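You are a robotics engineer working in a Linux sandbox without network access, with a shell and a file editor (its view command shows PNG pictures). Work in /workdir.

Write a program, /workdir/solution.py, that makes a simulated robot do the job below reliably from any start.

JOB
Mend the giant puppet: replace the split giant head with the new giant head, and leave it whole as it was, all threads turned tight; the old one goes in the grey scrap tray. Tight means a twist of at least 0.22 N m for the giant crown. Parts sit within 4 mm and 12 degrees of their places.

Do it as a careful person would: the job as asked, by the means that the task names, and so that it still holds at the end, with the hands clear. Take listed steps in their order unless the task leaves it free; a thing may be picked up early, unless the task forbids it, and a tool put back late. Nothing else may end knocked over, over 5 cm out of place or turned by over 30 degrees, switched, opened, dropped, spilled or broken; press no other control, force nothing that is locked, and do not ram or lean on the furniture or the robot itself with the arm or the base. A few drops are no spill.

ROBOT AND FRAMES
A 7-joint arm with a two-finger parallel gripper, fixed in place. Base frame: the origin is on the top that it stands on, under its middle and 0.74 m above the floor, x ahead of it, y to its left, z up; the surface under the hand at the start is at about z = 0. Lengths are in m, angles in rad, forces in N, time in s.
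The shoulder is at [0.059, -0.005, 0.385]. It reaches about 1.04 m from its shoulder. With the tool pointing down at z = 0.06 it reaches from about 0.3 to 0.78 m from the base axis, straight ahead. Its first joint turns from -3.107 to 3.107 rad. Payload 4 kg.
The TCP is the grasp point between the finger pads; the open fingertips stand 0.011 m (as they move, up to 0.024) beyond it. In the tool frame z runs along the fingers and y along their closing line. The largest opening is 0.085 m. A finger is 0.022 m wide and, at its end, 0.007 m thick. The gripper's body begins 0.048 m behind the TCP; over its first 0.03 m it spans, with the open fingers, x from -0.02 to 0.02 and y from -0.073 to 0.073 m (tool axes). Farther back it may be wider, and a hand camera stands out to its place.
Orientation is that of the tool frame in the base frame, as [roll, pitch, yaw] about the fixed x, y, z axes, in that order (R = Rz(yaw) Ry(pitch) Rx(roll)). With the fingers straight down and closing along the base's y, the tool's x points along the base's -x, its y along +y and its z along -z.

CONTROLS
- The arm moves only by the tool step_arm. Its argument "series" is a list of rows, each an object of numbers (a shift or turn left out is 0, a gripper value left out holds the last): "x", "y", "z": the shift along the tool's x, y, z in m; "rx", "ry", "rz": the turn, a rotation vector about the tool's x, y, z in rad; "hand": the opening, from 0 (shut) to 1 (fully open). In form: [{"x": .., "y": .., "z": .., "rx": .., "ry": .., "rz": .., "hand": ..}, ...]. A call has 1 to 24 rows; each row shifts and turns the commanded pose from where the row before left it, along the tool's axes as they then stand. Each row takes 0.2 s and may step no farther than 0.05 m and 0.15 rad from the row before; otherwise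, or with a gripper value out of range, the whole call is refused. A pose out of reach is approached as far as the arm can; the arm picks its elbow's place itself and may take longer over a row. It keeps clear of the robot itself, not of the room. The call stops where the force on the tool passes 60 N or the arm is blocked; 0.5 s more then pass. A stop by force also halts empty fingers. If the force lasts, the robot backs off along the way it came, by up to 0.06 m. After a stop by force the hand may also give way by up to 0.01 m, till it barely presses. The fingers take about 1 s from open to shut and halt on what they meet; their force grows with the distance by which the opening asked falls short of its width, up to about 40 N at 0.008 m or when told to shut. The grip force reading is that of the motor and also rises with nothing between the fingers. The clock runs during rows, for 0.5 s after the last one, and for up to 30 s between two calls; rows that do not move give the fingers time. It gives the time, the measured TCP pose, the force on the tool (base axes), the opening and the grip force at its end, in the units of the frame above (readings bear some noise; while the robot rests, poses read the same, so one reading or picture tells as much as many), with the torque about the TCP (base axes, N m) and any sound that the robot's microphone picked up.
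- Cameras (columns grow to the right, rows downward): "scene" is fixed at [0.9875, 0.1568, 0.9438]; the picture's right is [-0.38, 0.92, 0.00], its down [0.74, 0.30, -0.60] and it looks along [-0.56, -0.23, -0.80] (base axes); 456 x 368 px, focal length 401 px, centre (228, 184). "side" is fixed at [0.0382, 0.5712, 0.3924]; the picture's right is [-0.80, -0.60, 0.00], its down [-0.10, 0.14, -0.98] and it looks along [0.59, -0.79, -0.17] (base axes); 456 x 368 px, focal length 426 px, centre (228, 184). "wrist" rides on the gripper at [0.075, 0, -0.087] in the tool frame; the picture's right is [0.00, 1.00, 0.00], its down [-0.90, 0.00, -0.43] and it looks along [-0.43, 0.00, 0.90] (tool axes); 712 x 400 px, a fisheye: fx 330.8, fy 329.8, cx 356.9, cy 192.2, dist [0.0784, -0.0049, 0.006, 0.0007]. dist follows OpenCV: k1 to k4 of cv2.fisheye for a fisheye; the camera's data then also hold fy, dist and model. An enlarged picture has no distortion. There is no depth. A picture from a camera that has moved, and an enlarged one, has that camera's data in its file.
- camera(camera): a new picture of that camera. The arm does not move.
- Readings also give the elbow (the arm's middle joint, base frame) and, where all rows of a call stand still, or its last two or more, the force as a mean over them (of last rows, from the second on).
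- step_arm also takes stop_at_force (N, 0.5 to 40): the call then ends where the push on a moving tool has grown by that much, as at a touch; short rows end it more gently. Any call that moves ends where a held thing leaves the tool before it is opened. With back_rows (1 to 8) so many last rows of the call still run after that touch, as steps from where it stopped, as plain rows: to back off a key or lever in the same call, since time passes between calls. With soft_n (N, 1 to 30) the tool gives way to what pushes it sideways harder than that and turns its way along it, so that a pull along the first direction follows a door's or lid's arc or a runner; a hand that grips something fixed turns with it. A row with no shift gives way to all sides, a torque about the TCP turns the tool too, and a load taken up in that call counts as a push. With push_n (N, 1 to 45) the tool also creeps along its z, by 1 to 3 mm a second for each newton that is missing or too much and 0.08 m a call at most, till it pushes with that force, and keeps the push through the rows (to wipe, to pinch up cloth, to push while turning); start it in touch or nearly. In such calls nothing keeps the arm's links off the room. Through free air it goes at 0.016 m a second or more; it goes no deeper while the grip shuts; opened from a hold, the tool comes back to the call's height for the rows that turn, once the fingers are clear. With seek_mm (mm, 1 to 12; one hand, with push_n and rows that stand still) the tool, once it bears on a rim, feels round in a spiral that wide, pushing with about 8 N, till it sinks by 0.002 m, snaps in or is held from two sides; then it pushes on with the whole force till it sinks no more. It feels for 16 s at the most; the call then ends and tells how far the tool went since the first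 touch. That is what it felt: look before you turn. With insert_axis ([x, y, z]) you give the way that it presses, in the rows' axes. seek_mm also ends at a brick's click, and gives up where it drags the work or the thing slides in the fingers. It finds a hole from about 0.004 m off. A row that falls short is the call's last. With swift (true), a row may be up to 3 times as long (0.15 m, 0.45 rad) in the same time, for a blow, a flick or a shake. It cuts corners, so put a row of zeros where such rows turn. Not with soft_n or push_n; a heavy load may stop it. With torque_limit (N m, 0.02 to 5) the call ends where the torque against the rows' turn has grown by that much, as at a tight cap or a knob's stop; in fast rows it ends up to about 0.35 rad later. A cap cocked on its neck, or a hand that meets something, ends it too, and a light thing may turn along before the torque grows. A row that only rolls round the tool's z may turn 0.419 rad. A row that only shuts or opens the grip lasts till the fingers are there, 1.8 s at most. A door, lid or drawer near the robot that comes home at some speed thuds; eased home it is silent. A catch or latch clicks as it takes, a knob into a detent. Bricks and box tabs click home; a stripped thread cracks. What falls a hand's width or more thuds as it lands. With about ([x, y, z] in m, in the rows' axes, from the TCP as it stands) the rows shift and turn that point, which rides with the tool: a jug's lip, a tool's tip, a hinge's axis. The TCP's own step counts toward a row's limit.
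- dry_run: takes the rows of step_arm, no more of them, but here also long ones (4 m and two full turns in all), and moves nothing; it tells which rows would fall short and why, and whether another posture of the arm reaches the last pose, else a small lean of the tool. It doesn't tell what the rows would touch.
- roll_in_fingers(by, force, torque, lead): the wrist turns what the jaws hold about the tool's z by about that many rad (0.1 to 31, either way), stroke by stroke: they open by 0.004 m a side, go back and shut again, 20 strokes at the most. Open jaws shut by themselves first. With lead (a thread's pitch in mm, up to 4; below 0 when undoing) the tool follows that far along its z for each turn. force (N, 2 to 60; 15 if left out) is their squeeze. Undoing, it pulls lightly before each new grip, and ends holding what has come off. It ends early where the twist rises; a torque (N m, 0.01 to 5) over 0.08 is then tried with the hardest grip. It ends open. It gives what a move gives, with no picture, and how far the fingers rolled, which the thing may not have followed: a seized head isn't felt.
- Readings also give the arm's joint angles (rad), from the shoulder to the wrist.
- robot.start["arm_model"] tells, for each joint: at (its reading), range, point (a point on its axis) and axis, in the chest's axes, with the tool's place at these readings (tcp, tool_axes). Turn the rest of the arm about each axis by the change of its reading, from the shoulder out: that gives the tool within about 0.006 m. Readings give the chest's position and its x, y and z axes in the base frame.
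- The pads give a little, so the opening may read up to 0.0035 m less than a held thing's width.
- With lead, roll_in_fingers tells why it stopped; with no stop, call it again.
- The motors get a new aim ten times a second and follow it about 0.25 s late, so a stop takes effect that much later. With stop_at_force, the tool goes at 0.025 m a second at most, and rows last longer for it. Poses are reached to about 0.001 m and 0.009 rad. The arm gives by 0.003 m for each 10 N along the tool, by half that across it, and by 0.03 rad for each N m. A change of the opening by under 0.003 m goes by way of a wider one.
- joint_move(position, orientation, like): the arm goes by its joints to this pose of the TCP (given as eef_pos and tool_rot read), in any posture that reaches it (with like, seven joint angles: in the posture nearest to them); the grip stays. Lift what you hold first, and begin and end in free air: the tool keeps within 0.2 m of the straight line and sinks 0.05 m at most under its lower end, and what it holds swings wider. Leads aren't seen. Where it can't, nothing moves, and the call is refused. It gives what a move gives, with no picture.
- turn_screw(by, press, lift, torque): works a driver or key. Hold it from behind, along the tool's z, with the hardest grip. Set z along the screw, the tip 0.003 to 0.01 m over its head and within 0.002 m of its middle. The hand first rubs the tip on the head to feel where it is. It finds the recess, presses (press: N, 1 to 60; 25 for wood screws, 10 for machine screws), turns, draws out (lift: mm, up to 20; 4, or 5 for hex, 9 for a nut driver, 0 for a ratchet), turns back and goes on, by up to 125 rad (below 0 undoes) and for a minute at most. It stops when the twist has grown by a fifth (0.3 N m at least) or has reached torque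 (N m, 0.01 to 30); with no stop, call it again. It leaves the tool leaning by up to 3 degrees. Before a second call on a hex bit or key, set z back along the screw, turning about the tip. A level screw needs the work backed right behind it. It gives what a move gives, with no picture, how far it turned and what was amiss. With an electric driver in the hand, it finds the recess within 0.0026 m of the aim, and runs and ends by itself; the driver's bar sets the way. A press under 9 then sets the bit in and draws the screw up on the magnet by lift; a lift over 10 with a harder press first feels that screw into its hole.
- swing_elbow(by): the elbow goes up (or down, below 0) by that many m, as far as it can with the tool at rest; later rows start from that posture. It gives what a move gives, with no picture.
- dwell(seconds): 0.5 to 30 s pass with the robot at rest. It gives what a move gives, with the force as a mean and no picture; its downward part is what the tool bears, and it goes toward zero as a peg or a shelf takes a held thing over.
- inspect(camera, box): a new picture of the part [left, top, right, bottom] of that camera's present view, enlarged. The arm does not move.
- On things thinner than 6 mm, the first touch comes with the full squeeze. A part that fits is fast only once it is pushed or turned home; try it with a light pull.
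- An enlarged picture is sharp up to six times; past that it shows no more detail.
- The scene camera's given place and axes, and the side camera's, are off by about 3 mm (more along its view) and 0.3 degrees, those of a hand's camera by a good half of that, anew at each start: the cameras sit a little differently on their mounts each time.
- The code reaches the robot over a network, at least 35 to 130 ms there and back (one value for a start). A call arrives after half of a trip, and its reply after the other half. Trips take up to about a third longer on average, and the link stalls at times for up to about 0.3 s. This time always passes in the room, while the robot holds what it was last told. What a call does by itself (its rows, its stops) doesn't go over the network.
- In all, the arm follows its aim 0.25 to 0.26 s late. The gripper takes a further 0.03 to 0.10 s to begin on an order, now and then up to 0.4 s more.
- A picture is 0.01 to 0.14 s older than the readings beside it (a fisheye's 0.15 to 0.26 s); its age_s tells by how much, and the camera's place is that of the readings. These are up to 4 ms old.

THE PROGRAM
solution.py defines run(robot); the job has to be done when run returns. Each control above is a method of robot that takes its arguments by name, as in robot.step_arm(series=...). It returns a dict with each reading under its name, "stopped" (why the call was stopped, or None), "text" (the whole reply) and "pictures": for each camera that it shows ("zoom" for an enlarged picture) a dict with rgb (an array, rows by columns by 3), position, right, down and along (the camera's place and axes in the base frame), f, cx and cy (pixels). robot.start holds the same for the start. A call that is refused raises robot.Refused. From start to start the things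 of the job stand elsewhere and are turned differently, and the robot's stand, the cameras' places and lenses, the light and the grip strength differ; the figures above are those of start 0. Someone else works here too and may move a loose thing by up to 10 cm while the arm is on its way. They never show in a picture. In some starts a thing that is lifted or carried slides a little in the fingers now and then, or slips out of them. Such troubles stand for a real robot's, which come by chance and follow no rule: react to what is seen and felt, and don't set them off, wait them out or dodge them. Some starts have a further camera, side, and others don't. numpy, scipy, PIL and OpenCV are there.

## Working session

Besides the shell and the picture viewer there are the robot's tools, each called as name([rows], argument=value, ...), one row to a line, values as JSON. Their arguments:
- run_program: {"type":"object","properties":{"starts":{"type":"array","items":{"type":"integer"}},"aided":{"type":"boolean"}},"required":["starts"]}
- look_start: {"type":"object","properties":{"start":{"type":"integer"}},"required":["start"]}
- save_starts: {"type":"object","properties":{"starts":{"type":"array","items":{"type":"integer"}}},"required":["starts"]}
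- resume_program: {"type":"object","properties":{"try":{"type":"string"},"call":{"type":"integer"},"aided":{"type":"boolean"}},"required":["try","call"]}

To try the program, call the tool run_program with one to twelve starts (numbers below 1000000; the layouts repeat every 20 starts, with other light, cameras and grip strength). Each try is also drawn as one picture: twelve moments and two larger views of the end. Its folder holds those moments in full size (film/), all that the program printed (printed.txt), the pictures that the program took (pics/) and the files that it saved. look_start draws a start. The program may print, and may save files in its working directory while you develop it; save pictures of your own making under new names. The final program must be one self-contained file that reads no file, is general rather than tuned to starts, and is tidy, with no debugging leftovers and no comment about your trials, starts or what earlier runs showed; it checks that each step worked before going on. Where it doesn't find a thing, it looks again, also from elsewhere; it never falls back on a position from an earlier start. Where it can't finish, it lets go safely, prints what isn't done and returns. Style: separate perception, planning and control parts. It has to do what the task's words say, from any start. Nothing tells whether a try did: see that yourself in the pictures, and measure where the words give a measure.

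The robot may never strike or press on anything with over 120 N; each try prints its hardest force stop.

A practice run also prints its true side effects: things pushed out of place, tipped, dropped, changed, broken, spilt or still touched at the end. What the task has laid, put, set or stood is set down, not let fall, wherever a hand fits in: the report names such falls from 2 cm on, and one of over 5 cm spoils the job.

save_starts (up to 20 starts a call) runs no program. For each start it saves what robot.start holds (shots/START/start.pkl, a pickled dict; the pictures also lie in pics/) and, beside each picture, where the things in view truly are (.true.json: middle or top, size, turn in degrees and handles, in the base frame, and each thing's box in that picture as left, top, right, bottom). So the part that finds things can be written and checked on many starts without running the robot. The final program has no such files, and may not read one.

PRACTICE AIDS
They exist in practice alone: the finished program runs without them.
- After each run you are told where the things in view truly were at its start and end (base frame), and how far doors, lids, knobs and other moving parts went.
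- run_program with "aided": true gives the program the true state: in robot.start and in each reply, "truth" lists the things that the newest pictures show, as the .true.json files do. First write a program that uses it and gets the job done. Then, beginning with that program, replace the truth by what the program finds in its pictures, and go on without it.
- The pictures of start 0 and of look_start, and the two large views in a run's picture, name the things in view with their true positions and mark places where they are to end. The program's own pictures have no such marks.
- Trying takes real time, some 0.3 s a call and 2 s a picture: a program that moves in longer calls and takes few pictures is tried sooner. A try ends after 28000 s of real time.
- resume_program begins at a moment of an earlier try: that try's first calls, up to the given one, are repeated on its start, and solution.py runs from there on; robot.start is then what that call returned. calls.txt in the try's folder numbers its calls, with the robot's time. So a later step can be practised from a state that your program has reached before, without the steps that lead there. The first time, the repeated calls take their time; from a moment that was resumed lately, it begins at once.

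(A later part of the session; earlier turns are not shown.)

```bash
cd /workdir; sed -n 1,620p dev/main.py
```

```text
"""Mend the giant puppet: crown off, split head into the tray, new head on, crown screwed tight.

Perception fits painted shape models to pictures of the wrist camera. Planning chooses grips,
places and paths over a height map of the table. Control turns base-frame poses into arm calls.
The job at the end strings them together and checks every step.
"""
from collections import namedtuple
from contextlib import suppress
from functools import lru_cache
from itertools import islice, product, takewhile

import cv2
import numpy as np
from scipy.spatial.transform import Rotation


class Mishap(Exception):
    """A step went wrong and is worth another try."""


class Impossible(Exception):
    """A step can't be done as things stand."""


# ======================================================================================
# Geometry
# ======================================================================================

MM = 0.001
UP = np.array([0.0, 0.0, 1.0])


def norm(v):
    return np.linalg.norm(v, axis=-1)


def wrap(angle):
    return (angle + np.pi) % (2 * np.pi) - np.pi


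def level(angle):
    return np.array([np.cos(angle), np.sin(angle), 0.0])


def bearing(v):
    return np.arctan2(v[1], v[0])


def turn(rotvec):
    return Rotation.from_rotvec(rotvec).as_matrix()


def rotvec(R):
    return Rotation.from_matrix(R).as_rotvec()


class Pose:
    """A rigid placement. Call it to map points; multiply two to chain them."""

    def __init__(self, p, R=np.eye(3)):
        self.p, self.R = np.array(p, float), R

    def __call__(self, points):
        return np.asarray(points) @ self.R.T + self.p

    def __mul__(self, other):
        return Pose(self(other.p), self.R @ other.R)

    def inverse(self):
        return Pose(-self.p @ self.R, self.R.T)

    def raised(self, dz):
        return Pose(self.p + dz * UP, self.R)

    def backed(self, distance):
        return Pose(self.p - distance * self.R[:, 2], self.R)

    def turned(self, vector, about):
        R = turn(vector)
        return Pose(about + R @ (self.p - about), R @ self.R)

    @property
    def tilt(self):
        return np.arccos(np.clip(self.R[2, 2], -1, 1))


def hand_pose(p, yaw, lean=0.0):
    """Fingers down, the camera toward yaw; a positive lean points the fingers that way too."""
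    return Pose(p, turn(yaw * UP) @ np.diag([1.0, -1.0, -1.0]) @ turn([0, lean, 0]))


def hand_yaw(hand):
    return np.arctan2(hand.R[0, 1], -hand.R[1, 1])


UPPER_ARM, FOREARM, WRIST = 0.421, 0.314, 0.3095    # shoulder to elbow to wrist joint to TCP
Posture = namedtuple('Posture', 'reach elbow bend sway')


def posture(hand, shoulder):
    """With the elbow up: the wrist's reach, the elbow's height, and the hand's angles off the forearm, down and aside."""
    wrist, z = hand.p - WRIST * hand.R[:, 2] - shoulder, hand.R[:, 2]
    reach, out = norm(wrist), level(bearing(wrist))
    corner = np.arccos(np.clip((FOREARM ** 2 + reach ** 2 - UPPER_ARM ** 2) / (2 * FOREARM * reach), -1, 1))
    pitch = np.arctan2(wrist[2], wrist @ out) - corner
    return Posture(reach, shoulder[2] + wrist[2] - FOREARM * np.sin(pitch),
                   wrap(pitch - np.arctan2(z[2], z @ out)), np.arcsin(np.clip(out[0] * z[1] - out[1] * z[0], -1, 1)))


# ======================================================================================
# Perception: models of the things (mm; z along their axis, x toward the nose)
# ======================================================================================

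TABLE, GOLD, RED, BLACK, GREEN, WHITE, BROWN, BLUE, GREY, BORE, NOTHING = range(11)

# Heights on the puppet (m): where head and crown sit, and the tips of the post and its stud.
HEAD_SEAT, CROWN_SEAT, POST_TOP, THREAD_START, STUD_TOP = 0.112, 0.184, 0.180, 0.188, 0.198
PLATE_TOP, TRAY_FLOOR = 0.019, 0.004
PITCH = 0.001


def lathe(step, profile, flutes=0, depth=0.0):
    """Rows of (point, normal, paint) on a turned surface; profile holds (radius, z, paint)."""
    pieces = []
    for (r0, z0, _), (r1, z1, paint) in zip(profile, profile[1:]):
        length = np.hypot(r1 - r0, z1 - z0)
        count = int(length / step) + 1
        grid = np.meshgrid((np.arange(count) + 0.5) / count, np.arange(0, 2 * np.pi, step / max(r0, r1)))
        t, a = (g.ravel() for g in grid)
        r = (r0 + (r1 - r0) * t) * (1 - depth * (1 - abs(np.sin(flutes * a / 2))))
        out, up, one = (z1 - z0) / length, (r0 - r1) / length, np.ones_like(a)
        pieces.append(np.c_[r * np.cos(a), r * np.sin(a), z0 + (z1 - z0) * t,
                            out * np.cos(a), out * np.sin(a), up * one, paint * one])
    return np.vstack(pieces)


def egg(step, centre, radii, paint, pitch=0.0):
    count = int(14 * max(radii) * np.median(radii) / step ** 2) + 8
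    z = 1 - (2 * np.arange(count) + 1) / count
    a = np.arange(count) * np.pi * (3 - 5 ** 0.5)
    ball = np.c_[np.sqrt(1 - z * z) * np.cos(a), np.sqrt(1 - z * z) * np.sin(a), z]
    R, normals = turn([0, np.radians(pitch), 0]), ball / radii
    return np.c_[(ball * radii) @ R.T + centre, (normals / norm(normals)[:, None]) @ R.T, np.full(count, paint)]


def block(step, corner, opposite, paint=NOTHING):
    low, high = np.minimum(corner, opposite), np.maximum(corner, opposite)
    faces = []
    for axis in range(3):
        for side, place in ((-1, low[axis]), (1, high[axis])):
            ticks = [np.linspace(a, b, int((b - a) / step) + 2) for a, b in zip(low, high)]
            ticks[axis] = [place]
            points = np.stack(np.meshgrid(*ticks), -1).reshape(-1, 3)
            faces.append(np.c_[points, np.tile(np.r_[side * np.eye(3)[axis], paint], (len(points), 1))])
    return np.vstack(faces)


def head_surface(step):
    ring = lathe(step / 1.06, [(20.3, 57.5, GOLD), (23.1, 60, GOLD), (23.1, 61.9, GREEN), (25.8, 68.3, GOLD),
                               (24.4, 72, GOLD), (0, 72, GOLD)], flutes=16, depth=0.05)
    ring[:, :2] *= 1.055, 0.95
    parts = [ring,
             lathe(step, [(0, 0, RED), (13.6, 0, RED), (12.9, 11, RED), (13.4, 22, RED)]),  # neck
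             egg(step, (0.1, 0, 43.1), (24.1, 21, 27.5), RED),                              # face
             egg(step, (8.8, 0, 27.5), (14.2, 13.5, 11.2), RED),                            # chin
             egg(step, (-7.2, 0, 44.2), (22.1, 21.4, 24.3), BLACK),                         # hair
             egg(step, (26.5, 0, 44.2), (11.5, 4.9, 4.4), RED, pitch=52),                   # nose
             egg(step, (31.9, 0, 37.8), (5.5, 5.6, 5.7), RED),
             egg(step, (21.5, 0, 27.3), (3.5, 10, 3.5), BLACK),                             # mouth
             egg(step, (24.8, 0, 27), (2, 9, 1.8), WHITE)]
    for side in (-1, 1):
        parts += [egg(step, (-3.3, 22 * side, 46.8), (7.3, 3.3, 12.2), GOLD),               # ear
                  egg(step, (18, 9.2 * side, 45.2), (5.7, 6.2, 5.7), BLACK),                # eye
                  egg(step, (21.5, 9.8 * side, 45.2), (3, 4.2, 4), WHITE)]
    outside = np.vstack(parts)
    bore = block(step, (-6, -6, 0), (6, 6, 72), BORE) * [1, 1, 1, -1, -1, -1, 1]
    return np.vstack([outside[abs(outside[:, :2]).max(1) > 6], bore[bore[:, 5] == 0]])


def crown_surface(step):
    return lathe(step, [(3, 8, BORE), (3, 0, BORE), (20.5, 0, GOLD), (21, 5.3, GOLD), (21, 8.3, GREEN),
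                        (21.7, 12.9, GOLD), (17.8, 15.9, GOLD), (17.6, 18, GOLD), (18.5, 24.2, BLACK),
                        (16.5, 28.1, BLACK), (10.5, 35.3, GOLD), (6, 39, GOLD), (6.6, 43.2, GOLD),
                        (3, 47.3, GOLD), (0, 48, GOLD)])


def body_surface(step):
    parts = [block(step, (-51.6, -61.5, 0), (51.6, 61.5, 19), BROWN),
             lathe(step, [(37, 19, BLUE), (31, 35, BLUE), (24, 55, BLUE), (24, 60, GOLD), (25, 88, BLACK),
                          (19, 102, BLACK), (20, 105, GOLD), (12, 112, GOLD), (0, 112, GOLD)]),
             block(step, (-6, -6, 112), (6, 6, 179), TABLE),
             lathe(step, [(3, 179, GOLD), (3, 198, GOLD), (0, 198, GOLD)])]
    for side in (-1, 1):
        parts += [block(step, (-11, 62 * side, 0), (11, 82 * side, 5), WHITE),
                  egg(step, (0, 38 * side, 86), (9, 17, 10), RED)]
    return np.vstack(parts)


def puppet_surface(step):
    head, crown = head_surface(step), crown_surface(step)
    head[:, 2] += HEAD_SEAT / MM
    crown[:, 2] += CROWN_SEAT / MM
    return np.vstack([body_surface(step), head, crown])


def tray_surface(step):
    parts = [block(step, (-85, -70, 0), (85, 70, 4), GREY)]
    for side in (-1, 1):
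        parts += [block(step, (-85, 63 * side, 0), (85, 70 * side, 35), GREY),
                  block(step, (78 * side, -70, 0), (85 * side, 70, 35), GREY)]
    return np.vstack(parts)


def leaflet_surface(step):
    board, lean = block(step, (-2, -210, 0), (0, 210, 306), WHITE), turn([0, -np.pi / 6, 0])
    return np.c_[board[:, :3] @ lean.T, board[:, 3:6] @ lean.T, board[:, 6]]


def attitudes(ways):
    """The axes for rows of (tilt, its directions, turns about the own axis), all in degrees."""
    return [Rotation.from_euler('ZYZ', [yaw, tilt, spin], degrees=True).as_matrix()
            for tilt, yaws, spins in ways for yaw in yaws for spin in spins]


class Shape:
    """A painted surface, a ball that holds it, its telling paints and the ways it can rest."""

    def __init__(self, surface, centre, radius, paints, rests):
        self.surface, self.paints = surface, list(paints)
        self.centre, self.radius = np.array(centre) * MM, radius * MM
        self.rests = attitudes(rests)

    @lru_cache(None)
    def cloud(self, grade):
        """Points, normals and paints, about 2 ** (grade / 2) mm apart."""
        rows = self.surface(2 ** (grade / 2))
        return (rows[:, :3] * MM).astype(np.float32), rows[:, 3:6].astype(np.float32), rows[:, 6].astype(np.uint8)

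    @property
    def points(self):
        return self.cloud(3)[0]

    def resting(self, R, place, floor):
        """The pose with these axes whose centre is over place and whose lowest point is on floor."""
        return Pose(np.r_[place[:2] - (R @ self.centre)[:2], floor - (self.points @ R[2]).min()], R)


ROUND = range(0, 360, 15)
HEAD = Shape(head_surface, (2, 0, 38), 44, (GOLD, RED), [(0, ROUND, [0]), (180, ROUND, [0]), (85, ROUND, ROUND[::2])])
CROWN = Shape(crown_surface, (0, 0, 20), 31, (GOLD,), [(0, [0], [0]), (104, ROUND, [0]), (123, ROUND, [0])])
BODY = Shape(body_surface, (0, 0, 70), 130, (BROWN,), [])
PUPPET = Shape(puppet_surface, (0, 0, 90), 145, (BROWN,), [(0, ROUND, [0])])
TRAY = Shape(tray_surface, (0, 0, 17), 112, (GREY,), [(0, range(0, 180, 10), [0])])
LEAFLET = Shape(leaflet_surface, (-40, 0, 70), 240, (WHITE,), [])
ASKEW = attitudes([(25, ROUND[::2], ROUND[::2]), (45, ROUND[::2], ROUND[::2])])     # a head that hangs on the stud


@lru_cache(None)
def gripper_blocks(opening):
    """Point sets in the tool frame that enclose palm and fingers at an opening (whole mm)."""
    half, tip = opening / 2, 25 - 14 * (opening / 85) ** 3
    corners = [((-20, -45, -110), (20, 45, -56))]
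    for side in (-1, 1):
        corners += [((-11.5, side * half, tip - 40), (11.5, side * (half + 9), tip)),
                    ((-9, side * (half + 4), tip - 45), (9, side * (half + 16), tip - 5)),
                    ((-18, side * (half + 3), tip - 110), (18, side * (half + 29), tip - 40))]
    return [block(9, *pair)[:, :3] * MM for pair in corners]


@lru_cache(None)
def hand_points(opening):
    """Points on the whole hand with its camera and wrist, in the tool frame."""
    housing = [block(14, (36, -18, -125), (97, 18, -84)), block(14, (36, -46, -172), (80, 46, -144)),
               block(14, (-56, -18, -126), (-30, 18, -85)),
               lathe(14, [(40, -104, NOTHING), (40, -220, NOTHING), (50, -270, NOTHING), (55, -360, NOTHING)])]
    return np.vstack(gripper_blocks(opening) + [np.vstack(housing)[:, :3] * MM])


# ======================================================================================
# Perception: pictures
# ======================================================================================

# Mean and spread of each paint's redness, blueness and lightness, relative to the table.
TONES = np.array([[(0.00, 0.00, -0.15), (0.025, 0.05, 0.40)],
                  [(0.00, -0.34, -0.40), (0.04, 0.13, 0.55)],
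                  [(0.70, 0.30, -1.00), (0.20, 0.16, 0.45)],
                  [(0.02, 0.30, -1.25), (0.05, 0.18, 0.30)],
                  [(-0.35, 0.00, -0.55), (0.14, 0.20, 0.50)],
                  [(0.00, 0.43, 0.05), (0.045, 0.10, 0.40)],
                  [(0.20, 0.24, -0.93), (0.04, 0.07, 0.30)],
                  [(-0.12, 0.75, -0.55), (0.12, 0.22, 0.45)],
                  [(-0.105, 0.40, -0.40), (0.03, 0.06, 0.40)],
                  [(0.05, -0.45, -1.45), (0.09, 0.40, 0.40)]], np.float32)

# How far a pixel of the first look also speaks for the second paint (shade, glints, patterns).
LOOKALIKES = {(BORE, GOLD): 0.5, (BORE, BLACK): 0.5, (BLACK, BORE): 0.7, (RED, BORE): 0.4, (GOLD, BORE): 0.4,
              (WHITE, BLUE): 0.7, (BLUE, GREY): 0.5, (WHITE, GREY): 0.2, (BROWN, RED): 0.3}


def tones(rgb):
    r, g, b = np.moveaxis(np.log(np.asarray(rgb, np.float32) + 6), -1, 0)
    return np.stack([r - g + 0.28 * (b - g), b - g, g], -1)


def paint_odds(tone):
    """For each pixel, how likely each paint is."""
    misfit = (((tone[..., None, :] - TONES[:, 0]) / TONES[:, 1]) ** 2).sum(-1)
    likelihood = (1 + misfit / 8) ** -5.5 / TONES[:, 1].prod(1) ** 0.7
    share = np.eye(NOTHING, dtype=np.float32)
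    for pair, amount in LOOKALIKES.items():
        share[pair] = amount
    return likelihood / likelihood.sum(-1, keepdims=True) @ share


def table_tone(rgb, earlier=None):
    """The tone of the wooden top. Its hue stays as in an earlier picture; the exposure doesn't."""
    tone = tones(cv2.resize(rgb, None, fx=0.25, fy=0.25, interpolation=cv2.INTER_AREA)).reshape(-1, 3)
    guess = np.median(tone[tone[:, 1] < np.percentile(tone[:, 1], 30)], 0) if earlier is None else earlier
    wood = np.median(tone[np.argsort(norm((tone - guess)[:, :2]))[:len(tone) // 6]], 0)
    return wood if earlier is None else np.float32([*earlier[:2], wood[2]])


class Picture:
    """Pixels and their camera, pinhole or fisheye."""

    def __init__(self, data, shift):
        self.rgb = data['rgb'].astype(np.float32)
        self.size = np.array(self.rgb.shape[1::-1])
        self.pose = Pose(data['position'] + shift, np.column_stack([data['right'], data['down'], data['along']]))
        self.f = np.array([data['f'], data.get('fy', data['f'])])
        self.centre = np.array([data['cx'], data['cy']]) - 0.5
        self.lens = [*data['dist'][::-1], 1] if data.get('model') == 'fisheye' else None

    def project(self, points):
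        q = (points - self.pose.p) @ self.pose.R
        if self.lens is None:
            return self.centre + self.f * q[..., :2] / np.maximum(q[..., 2:], 1e-6)
        r = np.maximum(norm(q[..., :2]), 1e-9)
        angle = np.arctan2(r, q[..., 2])
        return self.centre + self.f * q[..., :2] * (angle * np.polyval(self.lens, angle ** 2) / r)[..., None]
< truncated lines 341-343 >
...self.centre) / self.f
        if self.lens is not None:
            angle = r = max(norm(q), 1e-9)
            for _ in range(8):
                angle = r / np.polyval(self.lens, angle ** 2)
            q = q * np.tan(angle) / r
        return self.pose.R @ np.r_[q, 1]

    def sample(self, points, f):
        """Colours toward a grid of points as a camera of focal length f would see them."""
        pixels = self.project(points).astype(np.float32)
        rgb = cv2.GaussianBlur(self.rgb, (0, 0), 0.4 * self.f[0] / f) if self.f[0] > 1.3 * f else self.rgb
        inside = ((pixels >= 0) & (pixels <= self.size - 1)).all(-1)
        return cv2.remap(rgb, pixels, None, cv2.INTER_LINEAR, borderMode=cv2.BORDER_REPLICATE), inside

    def silhouette(self, points, margin=0.0):
        """The mask of the convex outline of some points, widened by a margin (m)."""
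        mask = np.zeros(self.rgb.shape[:2], np.uint8)
        points = points[(points - self.pose.p) @ self.pose.R[:, 2] > 0]
        if len(points):
            hull = cv2.convexHull(np.rint(self.project(points)).astype(np.int32))
            cv2.fillConvexPoly(mask, hull, 1)
            cv2.polylines(mask, [hull], True, 1, 1 + int(2 * margin * self.f[0] / norm(points - self.pose.p).mean()))
        return mask > 0

    def read(self, mask, points, outside):
        """The values of a mask where the points show."""
        pixels = self.project(points).astype(np.float32)
        return cv2.remap(mask.astype(np.uint8), pixels, None, cv2.INTER_NEAREST, borderValue=outside)


class Shot:
    """A wide picture, perhaps an enlarged part of it, the table's tone and the pixels that are hidden."""

    def __init__(self, wide, table, hidden, zoom=None):
        self.wide, self.table, self.hidden, self.zoom = wide, table, hidden, zoom
        self.odds = paint_odds(tones(cv2.GaussianBlur(wide.rgb, (0, 0), 0.8)) - table)


class Window:
    """A square pinhole view of the space around a point, cut from a shot."""

    def __init__(self, shot, target, radius, size):
        eye = shot.wide.pose
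        distance = norm(target - eye.p)
        along = (target - eye.p) / distance
        right = np.cross(eye.R[:, 1], along)
        right /= norm(right)
        self.pose = Pose(eye.p, np.column_stack([right, np.cross(along, right), along]))
        self.size, self.pixel = size, 2 * radius / size
        self.f, self.middle = distance / self.pixel, (size - 1) / 2
        points = self.lift(np.dstack(np.meshgrid(range(size), range(size))), 1.0)
        self.rgb, inside = shot.wide.sample(points, self.f)
        self.valid = inside & (shot.wide.read(shot.hidden, points, 1) == 0)
        if shot.zoom:
            rgb, inside = shot.zoom.sample(points, self.f)
            if inside.any():
                self.rgb[inside] = rgb[inside] * self.rgb[inside].mean() / rgb[inside].mean()
        self.tone = tones(self.rgb) - shot.table
        self.odds = paint_odds(self.tone)

    def project(self, points):
        q = (points - self.pose.p) @ self.pose.R
        return self.middle + self.f * q[..., :2] / q[..., 2:]

    def lift(self, pixels, depth):
        flat = (pixels - self.middle) / self.f
        return self.pose(np.concatenate([flat, np.ones_like(flat[..., :1])], -1) * depth)

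    def render(self, shape, pose):
        """The paint and the depth that each pixel would show."""
        points, normals, paints = shape.cloud(int(np.floor(2 * np.log2(0.71 * self.pixel / MM))))
        seen = self.pose.inverse() * pose
        facing = np.flatnonzero(np.einsum('ij,ij->i', normals, seen.inverse().p.astype(np.float32) - points) > 0)
        q = points[facing] @ seen.R.T.astype(np.float32) + seen.p.astype(np.float32)
        u, v = np.rint(self.middle + self.f * q[:, :2] / np.maximum(q[:, 2:], 1e-3)).astype(np.int64).T
        inside = (u >= 0) & (u < self.size) & (v >= 0) & (v < self.size) & (q[:, 2] > 0)
        nearest = np.full(self.size ** 2, 900000 * 16 + NOTHING)
        np.minimum.at(nearest, (v * self.size + u)[inside], ((q[:, 2] * 1e5).astype(np.int64) * 16 + paints[facing])[inside])
        depth, paint = np.divmod(nearest.reshape(self.size, self.size), 16)
        return paint.astype(np.uint8), depth * 1e-5

    def borders(self, shape, pose):
        """Where the model's paints meet: rows of point, outward picture normal, paint within, paint without."""
        paint, depth = self.render(shape, pose)
        paint = cv2.medianBlur(paint, 3)
        rows = [np.zeros((0, 7))]
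        for k in np.unique(paint[paint != NOTHING]):
            region = (paint == k).astype(np.float32)
            soft = cv2.GaussianBlur(region, (0, 0), 1.3)
            slope = np.dstack([cv2.Sobel(soft, -1, 1, 0), cv2.Sobel(soft, -1, 0, 1)]) / 8
            v, u = np.nonzero((region > cv2.erode(region, None)) & (norm(slope) > 0.12) & (depth < 9))
            steep = norm(slope[v, u])[:, None]
            normal = -slope[v, u] / steep
            pixels = np.c_[u, v] + normal * np.clip((soft[v, u, None] - 0.5) / steep, 0, 1)
            u_out, v_out = np.clip(np.rint(pixels + 1.5 * normal), 0, self.size - 1).astype(int).T
            other, drop = paint[v_out, u_out], depth[v_out, u_out] - depth[v, u]
            pixels -= 0.3 * normal * (drop > 0.003)[:, None]    # drawn points swell an outline a little
            found = np.c_[self.lift(pixels, depth[v, u, None]), normal, np.full(len(u), k), other]
            rows.append(found[(other != k) & (drop > -0.003)])
        return np.vstack(rows)

    def evidence(self, borders, steps):
        """How well each border fits the picture at each of the steps (half pixels) along its normal."""
        span = np.arange(steps[0] - 3, steps[-1] + 3.1, 0.5)
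        pixels = (self.project(borders[:, :3])[:, None] + borders[:, None, 3:5] * span[:, None]).astype(np.float32)
        tone = cv2.remap(self.tone, pixels, None, cv2.INTER_LINEAR)
        valid = cv2.remap(self.valid.astype(np.float32), pixels, None, cv2.INTER_LINEAR) > 0.99
        u, v = np.moveaxis(np.clip(np.rint(pixels), 0, self.size - 1).astype(int), -1, 0)
        within, without = borders[:, 5:6].astype(int), borders[:, 6:7].astype(int)
        inner = self.odds[v, u, within]
        outer = np.where(without == NOTHING, 1 - inner, self.odds[v, u, without % NOTHING])

        def at(values, shift):
            return values[:, 6 + shift:6 + shift + len(steps)]

        contrast = norm((at(tone, 1) - at(tone, -1)) * (2.0, 1.5, 1.0)) ** 2
        paints = (0.1 + np.maximum(at(inner, -3), at(inner, -6))) * (0.1 + np.maximum(at(outer, 3), at(outer, 6)))
        return contrast / (contrast.max(1, keepdims=True) + 0.0025) * paints * (at(valid, -3) & at(valid, 3))


# ======================================================================================
# Perception: fitting models to pictures
# ======================================================================================

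class Match(namedtuple('Match', 'pose quality alone edges', defaults=(None, 0.0, 0.0, 0.0))):
    """A pose, how well the paints agree, how little of the like is left over around it, and how well the borders fit."""

    @property
    def score(self):
        return self.quality * self.alone * self.edges


def best_of(matches):
    return max(matches, key=lambda match: match.score, default=Match())


# How far a first guess may be off: along (m) and about (rad) the base axes.
FREE = (0.006, 0.006, 0.006, 0.15, 0.15, 0.15)
STANDING = (0.01, 0.01, 0.0005, 0.001, 0.001, 0.2)
SLID = (0.006, 0.006, 0.001, 0.02, 0.02, 0.15)
LYING = (0.01, 0.01, 0.004, 0.15, 0.15, 0.2)
SHIFTED = (0.006, 0.006, 0.006, 0.0001, 0.0001, 0.0001)


def slack_at_rest(pose):
    return STANDING if abs(pose.R[2, 2]) > 0.998 else LYING


def refine(window, shape, pose, slack, reach):
    """Moves a pose till the model's borders lie on those of the picture, from up to reach pixels away."""
    start, prior = pose, np.diag(1 / np.square(slack))
    steps = np.arange(-reach, reach + 0.1, 0.5)
    for blur in np.maximum(reach * 0.6 * 0.55 ** np.arange(3), 1.2):
        centre, borders = pose(shape.centre), window.borders(shape, pose)
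        if not len(borders):
            break
        evidence = window.evidence(borders, steps)
        q, normal = (borders[:, :3] - window.pose.p) @ window.pose.R, borders[:, 3:5]
        pull = (np.c_[normal, -(normal * q[:, :2]).sum(1) / q[:, 2]] * window.f / q[:, 2:]) @ window.pose.R.T
        J = np.c_[pull, np.cross(borders[:, :3] - centre, pull)]
        so_far, change = np.r_[centre - start(shape.centre), rotvec(pose.R @ start.R.T)], np.zeros(6)
        for sigma in np.geomspace(blur, max(blur / 2.5, 0.8), 12):
            near = evidence * np.exp(-0.5 * ((steps - (J @ change)[:, None]) / sigma) ** 2)
            mass = near.sum(1) + 1e-9
            weight = mass / (mass + 0.3) / (4 * sigma ** 2 + 16)
            change = np.linalg.solve(J.T @ (J * weight[:, None]) + prior, J.T @ (weight * (near @ steps) / mass) - prior @ so_far)
        pose = pose.turned(change[3:], centre)
        pose.p += change[:3]
    return pose


def rim(paint):
    body = (paint != NOTHING).astype(np.uint8)
    return cv2.dilate(body, np.ones((7, 7))) > cv2.dilate(body, np.ones((3, 3)))


def judge(window, shape, pose):
    paint, _ = window.render(shape, pose)
    around, borders = rim(paint) & window.valid, window.borders(shape, pose)
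    if (window.valid & (paint != NOTHING)).sum() < 0.35 * (paint != NOTHING).sum() or not (around.any() and len(borders)):
        return Match(pose)
    logs, weights = [np.log(0.01)], [1e-6]
    for k in np.unique(paint[paint != NOTHING]):
        core = (cv2.erode((paint == k).astype(np.uint8), None) > 0) & window.valid
        if core.any():
            logs.append(np.log(0.02 + window.odds[core, k].mean()))
            weights.append(core.sum() ** 0.7)
    alone = 1 - min(window.odds[around][:, list({GOLD, RED, *shape.paints})].sum(-1).mean(), 1)
    evidence = window.evidence(borders, np.arange(-4, 4.1, 0.5))
    edges = evidence[:, 6:11].max(1).sum() / (1 + (evidence.max(1) > 0).sum())
    return Match(pose, np.exp(np.average(logs, weights=weights)), alone, edges)


def track(shot, shape, guess, slack, fine=True):
    """The match of a shape that is within about a centimetre of a guess."""
    window = Window(shot, guess(shape.centre), 1.35 * shape.radius, 100)
    pose = refine(window, shape, guess, slack, 8)
    if fine:
        close = Window(shot, pose(shape.centre), 1.2 * shape.radius, min(int(2.4 * shape.radius / 0.000501), 240))
        pose = refine(close, shape, pose, slack, 5)
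    return judge(window, shape, pose)


def search(shot, shape, place, floor, rests=None, last=None):
    """The best match of a shape that rests on floor within about its radius of place: in any way, or as last seen."""
    target = np.r_[place[:2], floor + shape.centre[2]]
    window, pad = Window(shot, target, 1.9 * shape.radius, 72), 14
    gain = [(2 * window.odds[..., k] - 0.8) * window.valid for k in range(NOTHING)]
    stray = window.odds[..., list({GOLD, RED, *shape.paints})].sum(-1) * window.valid
    guesses = []
    for R in rests or shape.rests:
        pose = shape.resting(R, target, floor)
        paint = window.render(shape, pose)[0][pad:-pad, pad:-pad]
        score = -cv2.matchTemplate(stray, rim(paint).astype(np.float32), cv2.TM_CCORR)
        for k in np.unique(paint[paint != NOTHING]):
            score += cv2.matchTemplate(gain[k], (paint == k).astype(np.float32), cv2.TM_CCORR)
        _, best, _, corner = cv2.minMaxLoc(score)
        centre, eye = pose(shape.centre), window.pose.p
        ray = window.lift(window.project(centre) + np.subtract(corner, pad), 1.0) - eye
        guesses.append((best, Pose(pose.p + eye + ray * (centre[2] - eye[2]) / ray[2] - centre, R)))
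    guesses.sort(key=lambda guess: -guess[0])
    poses = [pose for score, pose in guesses[:4] if score > 0] + ([last] if last else [])
    return best_of(track(shot, shape, pose, slack_at_rest(pose), fine=False) for pose in poses)


def track_held(shot, shape, guess, hand):
    """The match of a part that may have slid and turned between the pads."""
    x, y, z = hand.R.T
    nearer = Pose(guess.p - 0.008 * z + 0.006 * x, guess.R)     # a fit shrinks more readily than it grows
    starts = [guess, nearer] + [Pose(nearer.p + 0.01 * way, guess.R) for way in (x, -x, z, -z)]
    starts += [nearer.turned(0.25 * way, hand.p) for way in (y, -y)]
    return track(shot, shape, best_of(track(shot, shape, start, FREE, fine=False) for start in starts).pose, FREE)


def is_chipped(shot, pose):
    """Whether pale wood shows through the paint of a head that is seen from the side."""
    window = Window(shot, pose(HEAD.centre), 1.2 * HEAD.radius, 160)
    paint = cv2.medianBlur(window.render(HEAD, pose)[0], 3)
    core = (cv2.erode(np.isin(paint, (RED, BLACK)).astype(np.uint8), np.ones((7, 7))) > 0) & window.valid
    if not core.any():
        return False
    red, blue, light = np.moveaxis(window.tone, -1, 0)
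    pale = (red > 0) & (red < 0.3) & (blue > 0.15) & (blue < 0.42) & (light > np.median(light[core]) + 0.3)
    return cv2.morphologyEx(pale.astype(np.uint8), cv2.MORPH_OPEN, np.ones((3, 3)))[core].mean() > 0.025


def patches(shot, shape):
    """Rough places on the table where the picture shows about enough of a shape's paints."""
    picture = shot.wide
    mask = ((shot.odds[..., shape.paints].sum(-1) > 0.6) & ~shot.hidden).astype(np.uint8)
    mask = cv2.morphologyEx(cv2.morphologyEx(mask, cv2.MORPH_OPEN, np.ones((2, 2))), cv2.MORPH_CLOSE, np.ones((7, 7)))
    _, _, stats, middles = cv2.connectedComponentsWithStats(mask)
    places = []
    for area, middle in sorted(zip(stats[1:, cv2.CC_STAT_AREA], middles[1:]), key=lambda patch: -patch[0]):
        ray = picture.ray(middle)
        if ray[2] > -0.3 * norm(ray):
            continue
        place = picture.pose.p + ray * (0.03 - picture.pose.p[2]) / ray[2]
        share = area * (norm(place - picture.pose.p) / picture.f[0] / shape.radius) ** 2
        if 0.05 < share < 6 and all(norm(place - other) > 0.5 * shape.radius for other in places):
            window = Window(shot, place, 1.6 * shape.radius, 24)
            around = window.valid & (np.hypot(*(np.indices(window.valid.shape) - window.middle)) > 9)
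            if around.any() and window.odds[around][:, [TABLE, GREY, BROWN]].sum(-1).mean() > 0.5:
                places.append(place)
    return places


class Camera:
    """The wrist camera, with what has been learnt about its colour cast and its place on the hand."""

    def __init__(self, robot, arm):
        self.robot, self.arm = robot, arm
        self.table, self.offset = None, np.zeros(3)

    def shoot(self, covers=(), target=None, radius=0.0):
        """A shot, enlarged around target; the gripper and the given point sets count as hiding what is behind."""
        self.arm.rest()
```

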